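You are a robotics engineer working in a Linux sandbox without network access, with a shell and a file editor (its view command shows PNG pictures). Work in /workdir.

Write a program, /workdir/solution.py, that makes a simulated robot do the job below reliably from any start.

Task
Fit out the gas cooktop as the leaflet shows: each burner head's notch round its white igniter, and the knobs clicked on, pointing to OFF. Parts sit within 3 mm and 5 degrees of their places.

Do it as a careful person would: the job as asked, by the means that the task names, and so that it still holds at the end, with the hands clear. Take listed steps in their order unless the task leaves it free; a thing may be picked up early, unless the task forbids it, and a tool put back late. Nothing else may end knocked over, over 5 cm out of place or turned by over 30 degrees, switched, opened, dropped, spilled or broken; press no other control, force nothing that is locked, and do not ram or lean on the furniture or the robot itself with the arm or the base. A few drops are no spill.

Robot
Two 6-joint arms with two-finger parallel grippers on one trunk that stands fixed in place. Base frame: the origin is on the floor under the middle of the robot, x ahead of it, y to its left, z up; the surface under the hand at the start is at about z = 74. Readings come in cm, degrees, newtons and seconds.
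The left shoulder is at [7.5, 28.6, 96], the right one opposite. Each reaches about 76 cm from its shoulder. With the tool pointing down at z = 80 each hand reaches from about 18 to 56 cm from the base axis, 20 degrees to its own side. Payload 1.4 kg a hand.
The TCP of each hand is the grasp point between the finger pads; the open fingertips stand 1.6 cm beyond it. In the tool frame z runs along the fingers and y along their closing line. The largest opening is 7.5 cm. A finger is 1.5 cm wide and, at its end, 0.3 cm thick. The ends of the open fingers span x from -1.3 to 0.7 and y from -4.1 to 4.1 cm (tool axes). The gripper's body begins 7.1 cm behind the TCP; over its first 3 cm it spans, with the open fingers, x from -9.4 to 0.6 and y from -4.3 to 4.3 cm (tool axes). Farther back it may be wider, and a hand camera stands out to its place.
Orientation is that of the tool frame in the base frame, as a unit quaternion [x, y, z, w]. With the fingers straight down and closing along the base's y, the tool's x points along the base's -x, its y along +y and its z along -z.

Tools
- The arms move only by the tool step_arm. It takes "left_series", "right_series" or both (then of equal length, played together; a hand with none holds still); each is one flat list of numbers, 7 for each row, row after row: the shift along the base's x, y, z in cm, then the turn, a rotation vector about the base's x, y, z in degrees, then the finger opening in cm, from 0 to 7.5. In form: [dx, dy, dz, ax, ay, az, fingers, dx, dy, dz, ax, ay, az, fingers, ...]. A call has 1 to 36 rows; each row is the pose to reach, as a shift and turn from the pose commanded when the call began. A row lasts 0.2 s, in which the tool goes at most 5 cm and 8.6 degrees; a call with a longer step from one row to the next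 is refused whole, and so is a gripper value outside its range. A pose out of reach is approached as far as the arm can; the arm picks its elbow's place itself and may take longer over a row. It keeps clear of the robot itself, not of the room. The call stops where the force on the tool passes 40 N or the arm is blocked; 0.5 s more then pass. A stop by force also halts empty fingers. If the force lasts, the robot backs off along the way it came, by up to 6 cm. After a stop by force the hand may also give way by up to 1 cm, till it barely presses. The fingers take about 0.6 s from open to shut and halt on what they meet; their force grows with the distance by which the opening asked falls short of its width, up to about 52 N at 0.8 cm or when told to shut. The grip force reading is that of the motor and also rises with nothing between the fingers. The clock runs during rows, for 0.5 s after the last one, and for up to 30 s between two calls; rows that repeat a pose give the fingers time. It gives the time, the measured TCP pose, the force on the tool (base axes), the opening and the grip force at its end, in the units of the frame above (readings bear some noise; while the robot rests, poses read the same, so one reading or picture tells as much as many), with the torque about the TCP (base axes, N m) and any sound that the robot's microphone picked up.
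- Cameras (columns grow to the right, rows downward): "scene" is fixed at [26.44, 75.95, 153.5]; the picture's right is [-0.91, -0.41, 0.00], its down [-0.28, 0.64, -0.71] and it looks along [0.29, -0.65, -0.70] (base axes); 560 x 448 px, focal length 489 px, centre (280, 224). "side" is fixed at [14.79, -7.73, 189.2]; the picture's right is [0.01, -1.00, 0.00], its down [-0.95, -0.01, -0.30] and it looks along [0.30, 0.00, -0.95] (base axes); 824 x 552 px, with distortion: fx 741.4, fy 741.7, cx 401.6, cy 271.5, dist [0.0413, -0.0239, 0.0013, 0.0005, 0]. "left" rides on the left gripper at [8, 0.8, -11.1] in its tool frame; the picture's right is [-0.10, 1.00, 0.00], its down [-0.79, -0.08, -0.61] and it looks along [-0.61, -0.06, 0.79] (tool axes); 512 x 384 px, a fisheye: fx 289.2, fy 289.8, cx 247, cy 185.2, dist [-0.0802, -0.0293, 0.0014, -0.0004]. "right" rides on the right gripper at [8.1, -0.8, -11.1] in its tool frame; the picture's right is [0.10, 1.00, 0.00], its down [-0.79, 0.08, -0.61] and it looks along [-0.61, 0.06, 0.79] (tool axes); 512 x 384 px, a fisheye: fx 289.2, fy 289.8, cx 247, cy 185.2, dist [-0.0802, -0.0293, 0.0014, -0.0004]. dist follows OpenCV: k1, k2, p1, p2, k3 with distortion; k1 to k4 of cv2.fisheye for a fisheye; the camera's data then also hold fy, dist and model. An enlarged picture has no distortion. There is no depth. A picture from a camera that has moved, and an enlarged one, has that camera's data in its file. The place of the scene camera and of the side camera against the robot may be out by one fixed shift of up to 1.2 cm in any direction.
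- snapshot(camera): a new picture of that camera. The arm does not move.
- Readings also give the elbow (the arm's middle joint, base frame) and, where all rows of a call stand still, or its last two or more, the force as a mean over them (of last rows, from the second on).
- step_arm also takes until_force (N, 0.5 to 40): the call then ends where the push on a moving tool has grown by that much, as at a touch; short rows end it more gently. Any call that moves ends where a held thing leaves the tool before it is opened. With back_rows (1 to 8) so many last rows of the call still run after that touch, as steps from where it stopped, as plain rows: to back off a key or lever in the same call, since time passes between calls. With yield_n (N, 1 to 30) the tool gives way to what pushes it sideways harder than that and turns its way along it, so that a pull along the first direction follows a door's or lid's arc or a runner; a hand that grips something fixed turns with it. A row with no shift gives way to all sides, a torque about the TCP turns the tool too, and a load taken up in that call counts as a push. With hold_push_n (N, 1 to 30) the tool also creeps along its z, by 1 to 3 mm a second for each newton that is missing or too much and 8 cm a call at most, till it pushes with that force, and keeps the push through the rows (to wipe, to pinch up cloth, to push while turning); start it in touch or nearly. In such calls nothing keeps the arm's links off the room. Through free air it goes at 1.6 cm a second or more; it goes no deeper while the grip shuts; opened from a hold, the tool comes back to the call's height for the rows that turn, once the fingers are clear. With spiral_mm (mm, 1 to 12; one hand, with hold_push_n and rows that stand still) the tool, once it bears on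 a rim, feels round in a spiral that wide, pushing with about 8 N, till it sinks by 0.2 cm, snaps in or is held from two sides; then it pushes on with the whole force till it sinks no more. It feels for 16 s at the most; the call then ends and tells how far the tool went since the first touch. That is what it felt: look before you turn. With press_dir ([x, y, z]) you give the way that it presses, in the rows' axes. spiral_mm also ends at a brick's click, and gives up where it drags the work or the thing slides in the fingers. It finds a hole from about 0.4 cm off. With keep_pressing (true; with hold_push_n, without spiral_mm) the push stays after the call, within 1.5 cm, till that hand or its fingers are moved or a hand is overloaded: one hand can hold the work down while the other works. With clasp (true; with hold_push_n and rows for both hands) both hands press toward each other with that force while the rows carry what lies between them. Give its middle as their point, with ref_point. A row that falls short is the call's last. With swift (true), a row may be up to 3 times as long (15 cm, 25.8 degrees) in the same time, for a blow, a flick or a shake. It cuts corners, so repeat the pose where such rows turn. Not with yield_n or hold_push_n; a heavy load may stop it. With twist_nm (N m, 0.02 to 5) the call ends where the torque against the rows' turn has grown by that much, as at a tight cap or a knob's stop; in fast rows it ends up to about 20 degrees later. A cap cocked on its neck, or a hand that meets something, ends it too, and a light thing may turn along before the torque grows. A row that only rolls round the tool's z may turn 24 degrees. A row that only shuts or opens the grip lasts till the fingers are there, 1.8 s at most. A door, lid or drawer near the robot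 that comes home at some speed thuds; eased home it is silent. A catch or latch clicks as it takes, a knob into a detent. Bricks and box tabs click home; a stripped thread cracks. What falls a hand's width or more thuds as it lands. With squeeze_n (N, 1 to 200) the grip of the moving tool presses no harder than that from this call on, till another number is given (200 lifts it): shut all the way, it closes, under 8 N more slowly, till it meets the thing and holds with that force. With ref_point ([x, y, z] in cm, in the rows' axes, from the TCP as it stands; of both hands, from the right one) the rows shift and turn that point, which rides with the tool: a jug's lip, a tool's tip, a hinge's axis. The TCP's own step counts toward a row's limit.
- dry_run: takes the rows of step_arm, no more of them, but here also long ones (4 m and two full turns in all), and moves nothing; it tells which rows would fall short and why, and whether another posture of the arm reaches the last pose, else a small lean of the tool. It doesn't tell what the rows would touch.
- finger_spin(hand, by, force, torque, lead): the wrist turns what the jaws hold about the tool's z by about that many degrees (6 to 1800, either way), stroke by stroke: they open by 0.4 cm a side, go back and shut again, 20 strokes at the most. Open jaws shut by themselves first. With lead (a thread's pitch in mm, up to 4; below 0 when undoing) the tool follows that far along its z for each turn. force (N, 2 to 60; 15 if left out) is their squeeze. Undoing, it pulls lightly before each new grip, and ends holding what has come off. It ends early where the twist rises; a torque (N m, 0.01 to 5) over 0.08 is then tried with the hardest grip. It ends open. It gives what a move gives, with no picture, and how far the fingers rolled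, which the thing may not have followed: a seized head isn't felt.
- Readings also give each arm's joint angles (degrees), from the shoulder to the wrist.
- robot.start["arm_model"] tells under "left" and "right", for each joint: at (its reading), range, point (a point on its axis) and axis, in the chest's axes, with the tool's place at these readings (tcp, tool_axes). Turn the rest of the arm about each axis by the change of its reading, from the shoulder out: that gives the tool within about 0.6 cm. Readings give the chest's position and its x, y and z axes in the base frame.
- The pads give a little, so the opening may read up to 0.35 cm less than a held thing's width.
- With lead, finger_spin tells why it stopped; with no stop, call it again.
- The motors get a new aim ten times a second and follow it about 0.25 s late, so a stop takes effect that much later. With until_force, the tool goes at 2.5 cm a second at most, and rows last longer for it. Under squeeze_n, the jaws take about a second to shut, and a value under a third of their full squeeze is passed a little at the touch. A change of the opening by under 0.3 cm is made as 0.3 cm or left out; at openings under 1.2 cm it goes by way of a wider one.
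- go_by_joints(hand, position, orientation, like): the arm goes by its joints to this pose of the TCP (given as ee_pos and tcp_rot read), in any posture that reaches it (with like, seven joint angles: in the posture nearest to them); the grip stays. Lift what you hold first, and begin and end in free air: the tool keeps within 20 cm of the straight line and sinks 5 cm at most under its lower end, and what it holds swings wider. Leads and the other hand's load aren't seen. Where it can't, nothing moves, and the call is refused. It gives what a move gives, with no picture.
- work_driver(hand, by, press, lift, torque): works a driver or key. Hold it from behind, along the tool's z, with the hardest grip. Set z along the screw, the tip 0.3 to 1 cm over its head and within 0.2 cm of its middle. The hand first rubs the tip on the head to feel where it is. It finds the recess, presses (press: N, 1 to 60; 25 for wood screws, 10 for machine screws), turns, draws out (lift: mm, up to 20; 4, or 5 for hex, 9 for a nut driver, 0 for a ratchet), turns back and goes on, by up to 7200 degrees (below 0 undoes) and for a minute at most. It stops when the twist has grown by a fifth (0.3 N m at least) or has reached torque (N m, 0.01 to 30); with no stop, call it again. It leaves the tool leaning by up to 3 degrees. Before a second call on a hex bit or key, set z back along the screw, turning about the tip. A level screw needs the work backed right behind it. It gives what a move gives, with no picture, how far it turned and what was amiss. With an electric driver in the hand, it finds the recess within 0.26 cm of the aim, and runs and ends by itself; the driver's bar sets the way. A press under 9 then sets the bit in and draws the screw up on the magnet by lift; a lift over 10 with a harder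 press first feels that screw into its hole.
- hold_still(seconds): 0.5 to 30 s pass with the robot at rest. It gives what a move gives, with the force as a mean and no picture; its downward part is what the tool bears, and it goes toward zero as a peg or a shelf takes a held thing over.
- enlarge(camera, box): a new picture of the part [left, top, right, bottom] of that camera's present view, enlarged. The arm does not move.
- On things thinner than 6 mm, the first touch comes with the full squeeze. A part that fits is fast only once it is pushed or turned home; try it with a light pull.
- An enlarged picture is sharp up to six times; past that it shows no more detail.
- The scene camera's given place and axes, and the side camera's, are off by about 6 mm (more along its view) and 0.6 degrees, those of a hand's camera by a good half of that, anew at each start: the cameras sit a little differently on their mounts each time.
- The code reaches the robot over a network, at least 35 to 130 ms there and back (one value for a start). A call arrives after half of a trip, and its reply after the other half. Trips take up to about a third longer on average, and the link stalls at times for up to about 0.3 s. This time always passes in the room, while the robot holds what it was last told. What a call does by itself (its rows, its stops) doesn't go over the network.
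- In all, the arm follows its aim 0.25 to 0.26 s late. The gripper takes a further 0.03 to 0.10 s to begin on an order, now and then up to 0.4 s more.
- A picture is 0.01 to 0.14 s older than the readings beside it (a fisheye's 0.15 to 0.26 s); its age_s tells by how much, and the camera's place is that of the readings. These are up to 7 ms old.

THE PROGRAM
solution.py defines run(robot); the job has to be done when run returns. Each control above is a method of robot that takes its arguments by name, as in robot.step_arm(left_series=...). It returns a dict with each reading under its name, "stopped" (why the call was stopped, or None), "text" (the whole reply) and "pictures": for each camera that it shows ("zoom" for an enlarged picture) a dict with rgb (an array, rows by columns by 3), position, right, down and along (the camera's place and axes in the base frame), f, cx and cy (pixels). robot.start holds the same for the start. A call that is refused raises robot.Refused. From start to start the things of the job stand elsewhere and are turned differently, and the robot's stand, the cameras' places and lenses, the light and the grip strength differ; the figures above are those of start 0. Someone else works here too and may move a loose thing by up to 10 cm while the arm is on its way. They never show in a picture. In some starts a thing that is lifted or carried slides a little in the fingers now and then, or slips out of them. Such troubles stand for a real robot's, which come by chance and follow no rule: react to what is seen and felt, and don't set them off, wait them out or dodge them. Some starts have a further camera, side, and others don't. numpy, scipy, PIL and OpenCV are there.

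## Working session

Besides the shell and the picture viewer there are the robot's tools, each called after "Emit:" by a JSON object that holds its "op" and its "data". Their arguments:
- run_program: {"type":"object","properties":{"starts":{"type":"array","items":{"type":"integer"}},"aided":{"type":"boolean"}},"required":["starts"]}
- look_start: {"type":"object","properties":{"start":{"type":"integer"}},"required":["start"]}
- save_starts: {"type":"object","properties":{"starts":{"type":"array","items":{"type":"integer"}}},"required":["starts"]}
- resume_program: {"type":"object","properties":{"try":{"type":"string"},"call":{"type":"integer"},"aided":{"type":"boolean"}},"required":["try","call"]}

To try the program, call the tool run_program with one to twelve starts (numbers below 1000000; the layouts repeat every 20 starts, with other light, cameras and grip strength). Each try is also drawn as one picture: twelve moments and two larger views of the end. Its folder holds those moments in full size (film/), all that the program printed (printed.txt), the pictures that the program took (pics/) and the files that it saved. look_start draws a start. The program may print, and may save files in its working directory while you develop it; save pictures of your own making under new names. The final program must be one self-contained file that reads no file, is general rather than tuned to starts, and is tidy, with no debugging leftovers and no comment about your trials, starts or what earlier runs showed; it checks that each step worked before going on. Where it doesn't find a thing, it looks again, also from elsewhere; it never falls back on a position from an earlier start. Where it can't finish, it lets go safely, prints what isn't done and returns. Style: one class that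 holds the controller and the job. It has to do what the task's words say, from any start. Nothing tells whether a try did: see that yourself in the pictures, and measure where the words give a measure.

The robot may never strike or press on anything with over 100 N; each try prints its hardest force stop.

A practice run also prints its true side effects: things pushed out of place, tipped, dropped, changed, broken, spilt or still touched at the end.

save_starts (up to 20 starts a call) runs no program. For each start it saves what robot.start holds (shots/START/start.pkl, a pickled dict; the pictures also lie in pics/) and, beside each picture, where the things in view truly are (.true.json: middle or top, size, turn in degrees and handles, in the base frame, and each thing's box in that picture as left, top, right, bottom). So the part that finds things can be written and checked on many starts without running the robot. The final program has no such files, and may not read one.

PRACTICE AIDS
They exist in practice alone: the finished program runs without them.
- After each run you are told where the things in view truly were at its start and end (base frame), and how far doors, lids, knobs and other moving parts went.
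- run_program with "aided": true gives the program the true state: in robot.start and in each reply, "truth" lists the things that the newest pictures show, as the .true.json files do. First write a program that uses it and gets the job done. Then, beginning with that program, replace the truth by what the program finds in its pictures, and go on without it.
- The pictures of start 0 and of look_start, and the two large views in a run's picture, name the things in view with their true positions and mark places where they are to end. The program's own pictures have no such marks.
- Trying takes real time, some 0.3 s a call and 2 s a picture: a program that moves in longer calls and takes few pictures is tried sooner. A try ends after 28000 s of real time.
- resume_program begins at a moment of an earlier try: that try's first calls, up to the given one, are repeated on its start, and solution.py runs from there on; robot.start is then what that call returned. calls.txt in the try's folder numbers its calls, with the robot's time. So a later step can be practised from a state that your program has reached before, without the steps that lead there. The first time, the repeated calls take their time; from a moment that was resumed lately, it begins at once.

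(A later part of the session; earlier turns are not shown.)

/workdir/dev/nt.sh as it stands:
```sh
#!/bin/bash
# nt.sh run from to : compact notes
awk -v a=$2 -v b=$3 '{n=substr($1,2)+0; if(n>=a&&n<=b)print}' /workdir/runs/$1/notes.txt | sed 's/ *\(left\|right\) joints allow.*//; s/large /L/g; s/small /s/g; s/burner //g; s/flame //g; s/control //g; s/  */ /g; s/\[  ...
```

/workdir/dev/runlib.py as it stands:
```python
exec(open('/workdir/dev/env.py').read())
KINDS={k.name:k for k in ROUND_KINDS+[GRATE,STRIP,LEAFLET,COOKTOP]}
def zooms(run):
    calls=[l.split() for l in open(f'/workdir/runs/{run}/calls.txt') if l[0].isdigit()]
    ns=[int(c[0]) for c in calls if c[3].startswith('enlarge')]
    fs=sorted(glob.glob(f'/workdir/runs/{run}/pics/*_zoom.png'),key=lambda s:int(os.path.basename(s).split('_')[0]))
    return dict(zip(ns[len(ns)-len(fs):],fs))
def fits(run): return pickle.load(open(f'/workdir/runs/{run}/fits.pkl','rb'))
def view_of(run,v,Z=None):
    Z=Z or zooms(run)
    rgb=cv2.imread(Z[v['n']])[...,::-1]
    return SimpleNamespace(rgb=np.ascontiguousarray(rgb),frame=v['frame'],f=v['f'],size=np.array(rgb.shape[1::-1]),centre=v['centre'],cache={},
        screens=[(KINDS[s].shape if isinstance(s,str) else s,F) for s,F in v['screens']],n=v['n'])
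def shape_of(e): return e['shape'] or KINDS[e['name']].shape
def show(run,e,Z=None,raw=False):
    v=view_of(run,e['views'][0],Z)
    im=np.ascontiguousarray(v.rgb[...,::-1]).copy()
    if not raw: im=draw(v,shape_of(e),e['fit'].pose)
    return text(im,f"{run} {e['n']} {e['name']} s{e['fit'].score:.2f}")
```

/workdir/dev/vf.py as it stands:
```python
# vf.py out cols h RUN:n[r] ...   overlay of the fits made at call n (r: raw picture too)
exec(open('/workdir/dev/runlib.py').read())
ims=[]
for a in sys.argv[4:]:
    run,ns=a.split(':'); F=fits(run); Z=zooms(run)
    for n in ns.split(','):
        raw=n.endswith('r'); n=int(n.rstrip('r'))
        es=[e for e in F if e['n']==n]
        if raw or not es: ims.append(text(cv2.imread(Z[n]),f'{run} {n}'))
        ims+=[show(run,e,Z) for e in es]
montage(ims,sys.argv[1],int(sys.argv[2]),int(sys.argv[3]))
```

View /workdir/tmp/a.png

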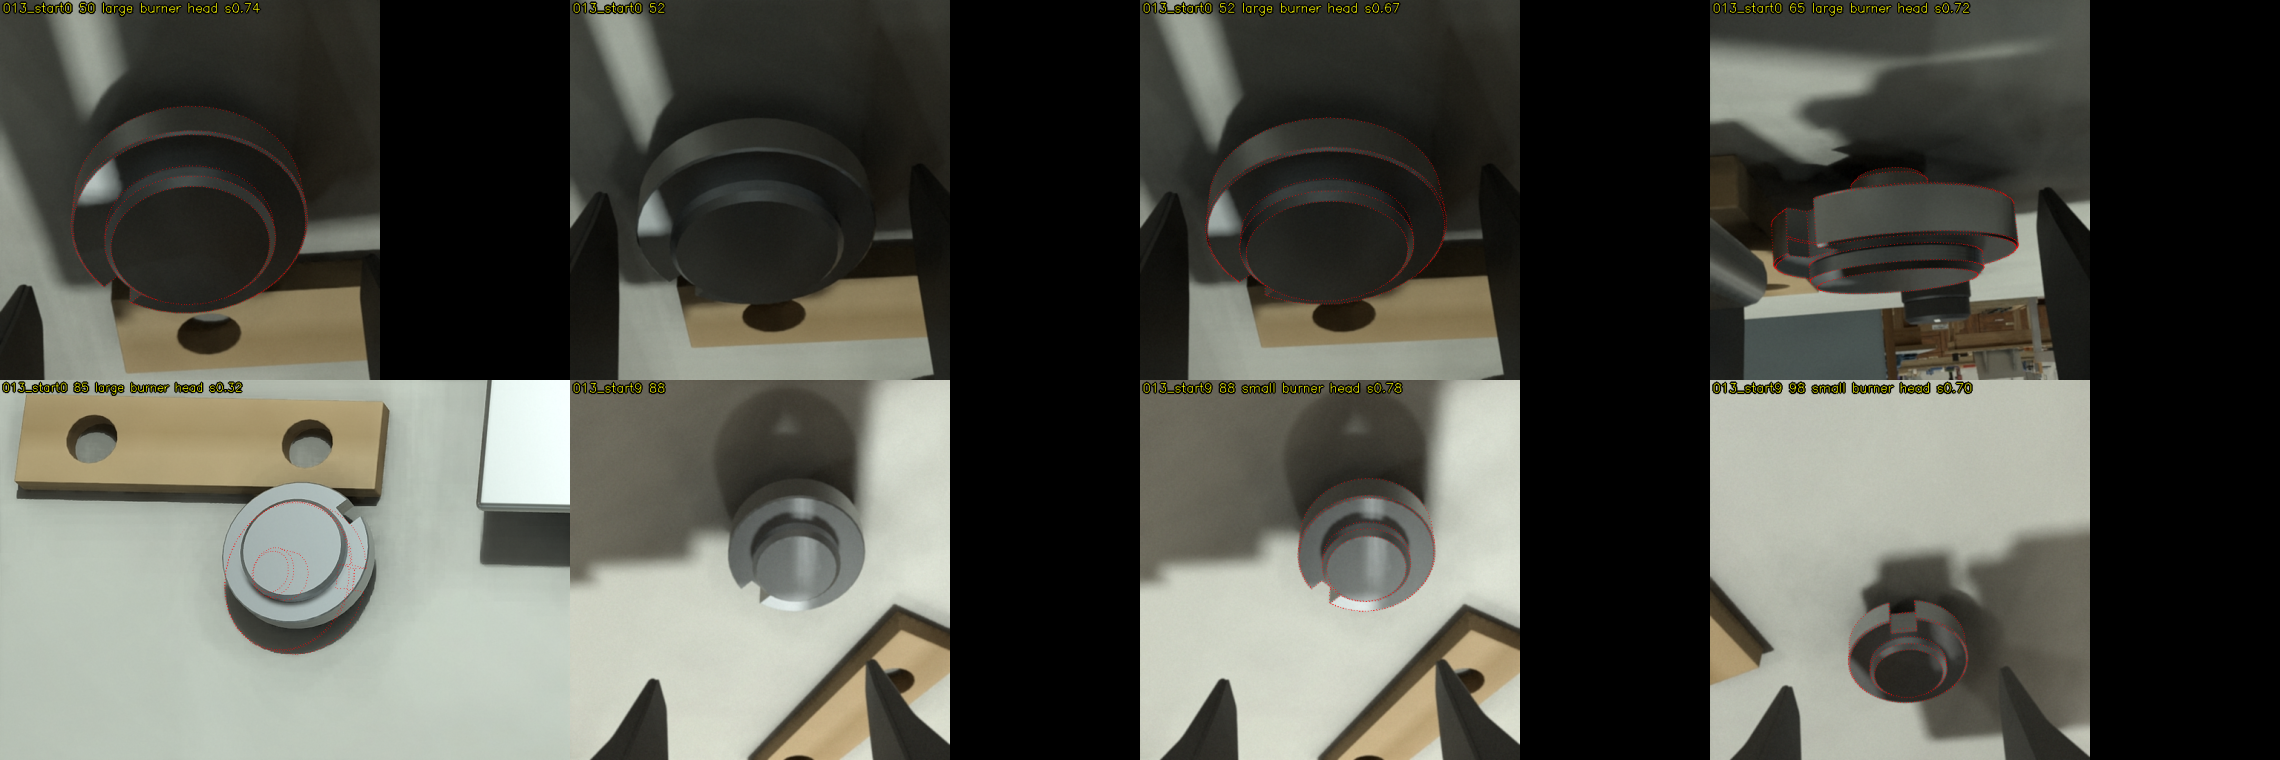

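```bash
cd /workdir; dev/nt.sh 013_start0 115 153 150 | grep -v '^\[[0-9]*\] err' | grep -v 'find' | tail -42; python3 dev/vf.py tmp/a.png 4 380 013_start2:243,254,301,302,313,323 013_start0:151
```

```text
[130] held (62.78,8.27,79.38 y-0.4 l0.3) in tool [1.02 0.03 2.15] [-0.7 -0.01 -0.71] truth[-0.59 -0.36 0.07] y86 l0
[131] ~l n7 d[0.32 0.06 -0.39] r0.4 got[0.38 0.21 -0.33] F[-0.5 0. 0.8] w5.46/51.7 
[132] yaw -104 ev2.3
[132] held (63.11,8.39,79.09 y-1.0 l0.5) in tool [1.04 0.04 2.13] [-0.7 -0.01 -0.71] truth[-0.62 -0.19 0.06] y86 l0
[133] ~l n7 d[-0.05 -0.19 -0.09] r0.8 got[-0.06 -0.21 -0.1 ] F[-0.3 -0.5 -0.7] w5.46/52.2 
[134] yaw -104 ev1.8
[134] held (63.07,8.17,78.99 y-1.9 l0.2) in tool [1.03 0.02 2.15] [-0.71 -0.01 -0.71] truth[-0.57 -0.17 -0.04] y86 l0
[134] lower (63.08,8.22,77.67 y-0.5 l0.0)
[134] sink left 1.32
[135] ~l n2 d[0. 0. -0.5] r0.0 got[0.11 -0.01 -0.43] F[-0.5 -0.1 2. ] w5.46/51.6 
[136] ~l n2 d[0. 0. -0.5] r0.0 got[0.19 -0.11 -0.08] F[-4.4 2.1 6.2] w5.46/51.7 
[137] ~l n2 d[0. 0. -0.5] r0.0 got[-0.05 -0.09 -0.11] F[-6.6 3.9 12.8] w5.46/51.8 
[138] ~l n2 d[0. 0. 0.73] r0.0 got[-0.02 -0.04 0.13] F[-2.6 0.9 5.3] w5.46/52.0 
[138] -> False
[139] yaw -100 ev4.9
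[139] held (63.35,7.93,78.53 y-103.1 l0.5) in tool [1.03 0.02 2.13] [-0.72 -0. -0.7 ] truth[-0.55 -0.04 0.12] y86 l1
[139] -> 0.93
[140] ~l n2 d[0. 0. 2.] r0.0 got[-0.27 0.36 1.11] F[-0.8 0.5 -1.4] w5.46/51.8 
[141] ~l n2 d[0. 0. 0.9] r0.0 got[0.02 0.12 0.86] F[-0.1 -0.2 -1. ] w5.46/51.6 
[141] line_up (63.08,8.22,77.67 y-0.5 l0.0) 1.35
[142] ~l n23 d[0.17 -1.6 -1.24] r101.9 got[-0.54 -1.58 0.57] F[-0.1 0.6 -0.2] w5.46/51.8 left hand out of reach, approached as far as the arm can: row
[143] yaw 146 ev1.7
[143] held (62.66,8.04,81.14 y-27.5 l0.7) in tool [1. 0.02 2.15] [-0.72 -0.01 -0.7 ] truth[-0.27 -0.63 -0.19] y162 l2
[144] ~l n11 d[0.38 0.3 -1.97] r27.0 got[-0.31 0.17 -0.52] F[1.5 -0.3 -1.2] w5.46/51.5 left hand out of reach, approached as far as the arm can: row 1
[145] yaw 148 ev1.8
[145] held (62.64,7.81,80.45 y-26.8 l0.5) in tool [1.06 0.01 2.11] [-0.72 -0. -0.69] truth[-0.54 -0.1 -0.2 ] y163 l1
[146] ~l n11 d[0.7 0.07 -1.31] r26.3 got[-0.1 0.02 -0.01] F[1.7 -1.3 -1.4] w5.46/52.0 left hand out of reach, approached as far as the arm can: row 1 
[147] yaw 148 ev2.3
[147] held (62.58,7.97,80.31 y-27.1 l0.9) in tool [1.07 0.01 2.12] [-0.72 -0. -0.69] truth[-0.56 -0.26 -0.06] y164 l1
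[148] ~l n11 d[0.79 0. -1.28] r26.6 got[0. -0.01 0. ] F[2.1 -0.5 -1.8] w5.46/51.7 left hand out of reach, approached as far as the arm can: row 1 (row
[149] yaw 148 ev2.6
[149] held (62.59,8.00,80.33 y-27.1 l0.9) in tool [1.06 0.01 2.11] [-0.72 -0. -0.69] truth[-0.57 -0.29 0.02] y164 l1
[150] ~l n11 d[0.79 0.01 -1.29] r26.6 got[-0.11 0.05 0. ] F[1.8 -1.5 -1.1] w5.46/51.7 left hand out of reach, approached as far as the arm can: row 1 
[151] yaw 136 ev3.0
[151] held (62.45,8.07,80.38 y-26.2 l1.0) in tool [1.03 0.04 2.06] [-0.72 -0.01 -0.7 ] truth[-0.63 -0.26 -0.13] y164 l1
[152] ~l n10 d[0.9 0.01 -1.23] r25.7 got[-0.13 0.1 -0.09] F[1. -1. -1.9] w5.46/51.6 left hand out of reach, approached as far as the arm can: row 1 (r
[153] yaw 170 ev1.7
[153] held (62.40,8.11,80.13 y-26.6 l1.0) in tool [1.04 0.01 2.11] [-0.72 -0.01 -0.7 ] truth[-0.68 -0.2 0.02] y164 l1
[153] !! TROUBLE in line_up the Lhead cannot be lined up
[153] recover
[153] set_down (36.00,6.00,74.00 y-150.0 l0.0)
[153] travel left T(35.95,6.79,76.22 h-86.0 t45.9)
```

View /workdir/tmp/a.png

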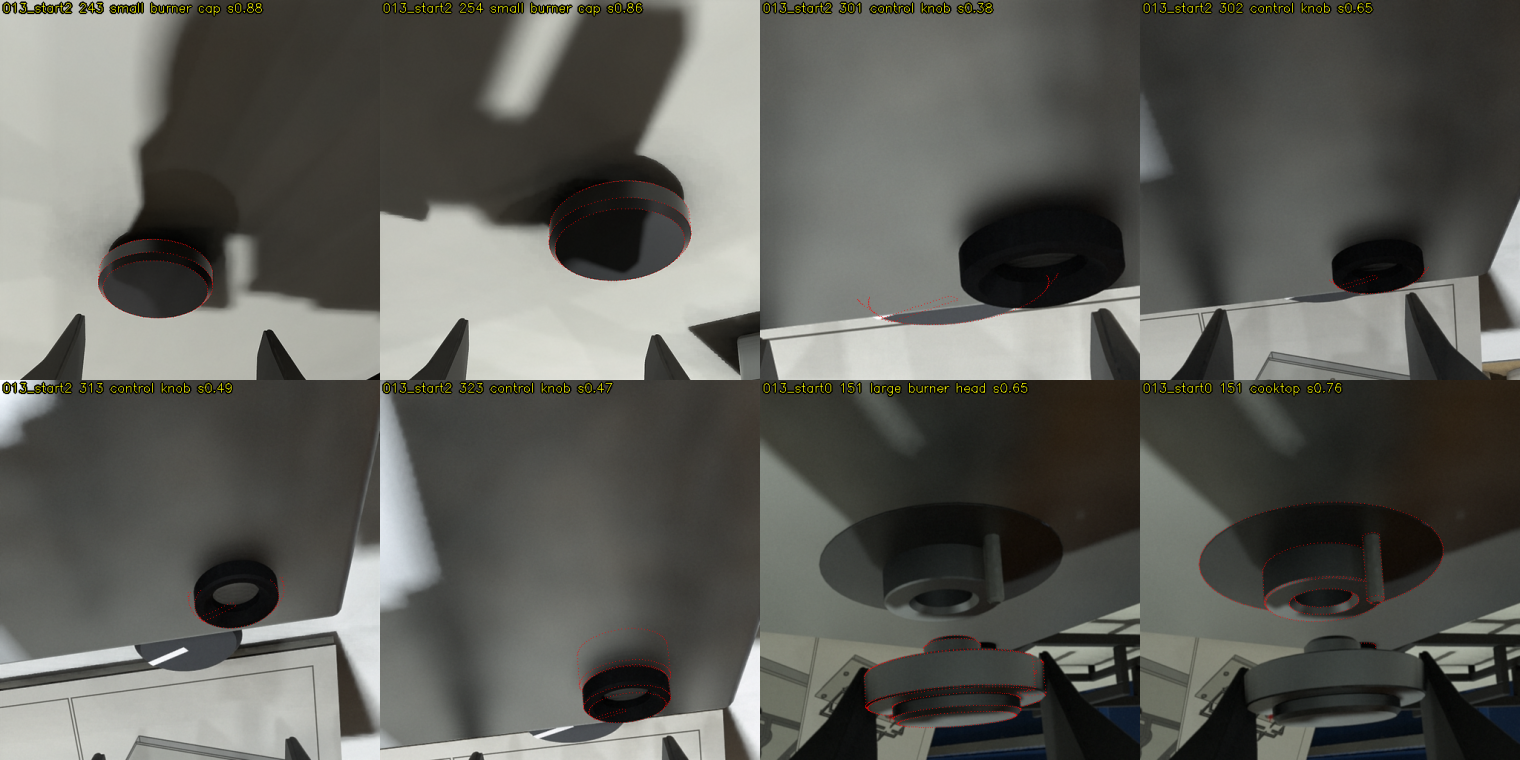

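```bash
cd /workdir; ls; wc -l src/*.py; cat build.sh; cat src/a_head.py src/b_geom.py src/c_shape.py
```

```text
__pycache__
build.sh
dev
montage.py
pics
runs
shots
solution.py
src
start0
tmp
   15 src/a_head.py
   76 src/b_geom.py
  147 src/c_shape.py
  303 src/d_vision.py
  126 src/e_models.py
  226 src/f_kin.py
  860 src/g_job.py
 1753 total
#!/bin/bash
# build.sh            -> clean solution.py ; build.sh dev [extra.py] -> with harness
cd /workdir
cat src/*.py > solution.py
if [ "$1" = dev ]; then cat dev/tail.py >> solution.py; [ -n "$2" ] && cat "$2" >> solution.py; fi
python3 -m py_compile solution.py && wc -l solution.py
"""Fit out a gas cooktop: burner heads, flame rings, caps, grates and knobs, in the leaflet's order.

Parts and cooktop are located by fitting their edges in camera pictures. The hand camera measures
the hand against the work before every grasp and the held part against its seat before every
placement, so that neither the arms' nor the cameras' calibration has to be trusted.
Lengths are in cm, poses are 4 x 4 matrices, and angles are in degrees unless stated.
"""
import itertools
from types import SimpleNamespace

import cv2
import numpy as np
from scipy.spatial import ConvexHull
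from scipy.spatial.transform import Rotation


# ---------------------------------------------------------------------------------------------
# Rigid motions
# ---------------------------------------------------------------------------------------------

UP = np.array([0.0, 0.0, 1.0])


def pose(position=(0, 0, 0), rotation=None):
    result = np.eye(4)
    result[:3, 3] = position
    if rotation is not None:
        result[:3, :3] = rotation
    return result


def turn(vector):
    """Rotation matrix of a rotation vector in degrees."""
    return cv2.Rodrigues(np.radians(np.asarray(vector, float)))[0]


def turn_of(rotation):
    return Rotation.from_matrix(rotation).as_rotvec(degrees=True)


def level_pose(position, yaw=0.0):
    return pose(position, turn(UP * yaw))


def inverse(frame):
    return pose(-frame[:3, :3].T @ frame[:3, 3], frame[:3, :3].T)


def apply(frame, points):
    return np.asarray(points, float) @ frame[:3, :3].T + frame[:3, 3]


def shifted(frame, shift):
    return pose(frame[:3, 3] + shift, frame[:3, :3])


def norm(vectors):
    return np.sqrt(np.sum(np.square(vectors), axis=-1))


def wrap(angle, period=360.0):
    return (angle + period / 2) % period - period / 2


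def yaw_of(frame):
    return np.degrees(np.arctan2(frame[1, 0] - frame[0, 1], frame[0, 0] + frame[1, 1]))


def lean_of(frame):
    return np.degrees(np.arccos(np.clip(frame[2, 2], -1, 1)))


def swing(start, end):
    """The shortest rotation that takes one unit vector to another."""
    axis = np.cross(start, end)
    return turn(axis / max(norm(axis), 1e-9) * np.degrees(np.arctan2(norm(axis), start @ end)))


def blend(start, end, share):
    rotation = turn_of(end[:3, :3] @ start[:3, :3].T)
    return pose(start[:3, 3] + (end - start)[:3, 3] * share, turn(rotation * share) @ start[:3, :3])


def pose_distance(first, second):
    """How far poses are apart, in cm; a turn counts as the way of a point 5 cm from its axis."""
    difference = first - second
    return np.hypot(norm(difference[..., :3, 3]), 3.5 * norm(norm(difference[..., :3, :3])))


def square(centre, half):
    return np.asarray(centre) + [(x, y, 0) for x in (-half, half) for y in (-half, half)]

# ---------------------------------------------------------------------------------------------
# Shapes and the edges that they show
# ---------------------------------------------------------------------------------------------

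RING = np.array([turn(UP * angle)[0] for angle in range(0, 360, 30)])


def make_shape(lathes=(), solids=(), lines=(), notch=None):
    """Build a shape.

    lathes: (x, y, profile) with a profile of (radius, z) corners, turned about a vertical axis.
    solids: convex bodies, each given by its corners; they only hide edges.
    lines: straight edges as pairs of points.
    notch: (root radius, half width) of a slot cut into the lathes on their -x side.
    """
    circles, cones = [], []
    for x, y, profile in lathes:
        circles += [(x, y, r, z) for r, z in profile if r > 0]
        cones += [(x, y, *a, *b) for a, b in zip(profile, profile[1:])]
    shape = SimpleNamespace(circles=np.array(circles, float).reshape(-1, 4),
                            cones=np.array(cones, float).reshape(-1, 6),
                            solids=[hull_solid(corners) for corners in solids],
                            lines=np.array(lines, float).reshape(-1, 2, 3), notch=notch)
    shape.points = np.vstack([*(RING * r + [x, y, z] for x, y, r, z in circles), *shape.lines, *solids])
    shape.corners = box_corners(shape.points.min(0), shape.points.max(0))
    shape.middle = shape.corners.mean(0)
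    return shape


def box_corners(low, high):
    return np.array(list(itertools.product(*zip(low, high))), float)


def box_edges(low, high):
    return [(a, b) for a, b in itertools.combinations(box_corners(low, high), 2)
            if np.sum(a != b) == 1]


def hull_solid(corners):
    faces = np.unique(ConvexHull(corners).equations.round(6), axis=0)
    return faces[:, :3], -faces[:, 3]


def around(shape, frame, margin):
    """Points that enclose a shape, with a margin."""
    half = shape.corners[-1] - shape.middle
    if len(shape.circles) and np.ptp(shape.circles[:, :2], axis=0).max() == 0:
        rim = shape.middle + RING * (half + margin)
        return apply(frame, np.vstack([rim + UP * side * (half[2] + margin / 2) for side in (-1, 1)]))
    return apply(frame, box_corners(shape.corners[0] - margin, shape.corners[-1] + margin))


def height_span(shape, frame):
    heights = apply(frame, shape.points)[:, 2]
    return heights.min(), heights.max()


def resting(shape, point, rotation):
    """The pose in which a shape, turned as given, stands on level ground at a point."""
    frame = pose(-rotation @ shape.middle * [1, 1, 0], rotation)
    return shifted(frame, point - UP * height_span(shape, frame)[0])


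def polygon_edges(corners):
    return list(zip(corners, corners[1:] + corners[:1]))


def in_notch(shape, x, y):
    root, half_width = shape.notch
    return (x < 0.01 - root) & (np.abs(y) < half_width + 0.01)


def hidden(shape, points, eye, slack=0.03):
    """Tell for each point whether the shape lies between it and the eye (in the shape's frame)."""
    rays = eye - points
    length = norm(rays)[:, None]
    rays = rays / length
    result = np.zeros(len(points), bool)
    with np.errstate(divide="ignore", invalid="ignore"):
        if len(shape.cones):
            cx, cy, r0, z0, r1, z1 = shape.cones.T
            px, py, pz = points[:, :1] - cx, points[:, 1:2] - cy, points[:, 2:] - z0
            dx, dy, dz = rays[:, :1], rays[:, 1:2], rays[:, 2:]
            flat = z0 == z1
            slope = np.where(flat, 0, (r1 - r0) / (z1 - z0))
            radius, growth = r0 + slope * pz, slope * dz
            a = dx * dx + dy * dy - growth * growth
            b = px * dx + py * dy - radius * growth
            root = np.sqrt(b * b - a * (px * px + py * py - radius * radius))
            for sign in (-1, 1):
                way = np.where(flat, -pz / dz, (sign * root - b) / a)
                x, y = px + way * dx, py + way * dy
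                share = np.where(flat, (np.hypot(x, y) - r0) / (r1 - r0),
                                 (pz + way * dz) / (z1 - z0))
                hit = (way > slack) & (way < length) & (share >= 0) & (share <= 1)
                if shape.notch:
                    hit &= ~in_notch(shape, x, y)
                result |= hit.any(1)
        for normals, offsets in shape.solids:
            rate = rays @ normals.T + 1e-12
            way = (offsets - points @ normals.T) / rate
            enter = np.where(rate < 0, way, 0).max(1)
            leave = np.where(rate > 0, way, length).min(1)
            result |= leave > np.maximum(enter, 0) + slack
    return result


def cone_outlines(cones, eye):
    """The straight lines along which the eye sees the cones' sides turn away."""
    cx, cy, r0, z0, r1, z1 = cones[np.abs(cones[:, 3] - cones[:, 5]) > 0.1].T
    cosine = (r0 + (r1 - r0) / (z1 - z0) * (eye[2] - z0)) / np.hypot(eye[0] - cx, eye[1] - cy)
    lines = []
    for sign in (-1, 1):
        angle = np.arctan2(eye[1] - cy, eye[0] - cx) + sign * np.arccos(np.clip(cosine, -1, 1))
        ends = [np.c_[cx + r * np.cos(angle), cy + r * np.sin(angle), z]
                for r, z in ((r0, z0), (r1, z1))]
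        lines.append(np.stack(ends, 1)[np.abs(cosine) < 1])
    return np.concatenate(lines)


def spread(lengths, spacing, least):
    """Evenly spaced samples on several curves: each one's curve and its share of that curve."""
    counts = np.maximum(least, np.round(lengths / spacing)).astype(int)
    index = np.repeat(np.arange(len(counts)), counts)
    return index, (np.arange(len(index)) - (np.cumsum(counts) - counts)[index] + 0.5) / counts[index]


def edge_samples(shape, eye, pixel, spacing):
    """Points and tangents on all edges, about `spacing` pixels apart; a pixel spans `pixel` rad."""
    x, y, r, z = shape.circles.T
    index, share = spread(2 * np.pi * r / norm(np.c_[x, y, z] - eye), spacing * pixel, 10)
    cos, sin = np.cos(2 * np.pi * share), np.sin(2 * np.pi * share)
    points = np.c_[x[index] + r[index] * cos, y[index] + r[index] * sin, z[index]]
    tangents = np.c_[-sin, cos, 0 * cos]
    lines = np.concatenate([cone_outlines(shape.cones, eye), shape.lines])
    along = lines[:, 1] - lines[:, 0]
    sight = lines.mean(1) - eye
    index, share = spread(norm(np.cross(along, sight)) / norm(sight) ** 2, spacing * pixel, 0)
    turned = len(points) + np.searchsorted(index, len(lines) - len(shape.lines))
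    points = np.vstack([points, lines[index, 0] + along[index] * share[:, None]])
    tangents = np.vstack([tangents, along[index] / norm(along[index])[:, None]])
    keep = np.ones(len(points), bool)
    if shape.notch:
        keep[:turned] = ~in_notch(shape, points[:turned, 0], points[:turned, 1])
    return points[keep], tangents[keep]
```

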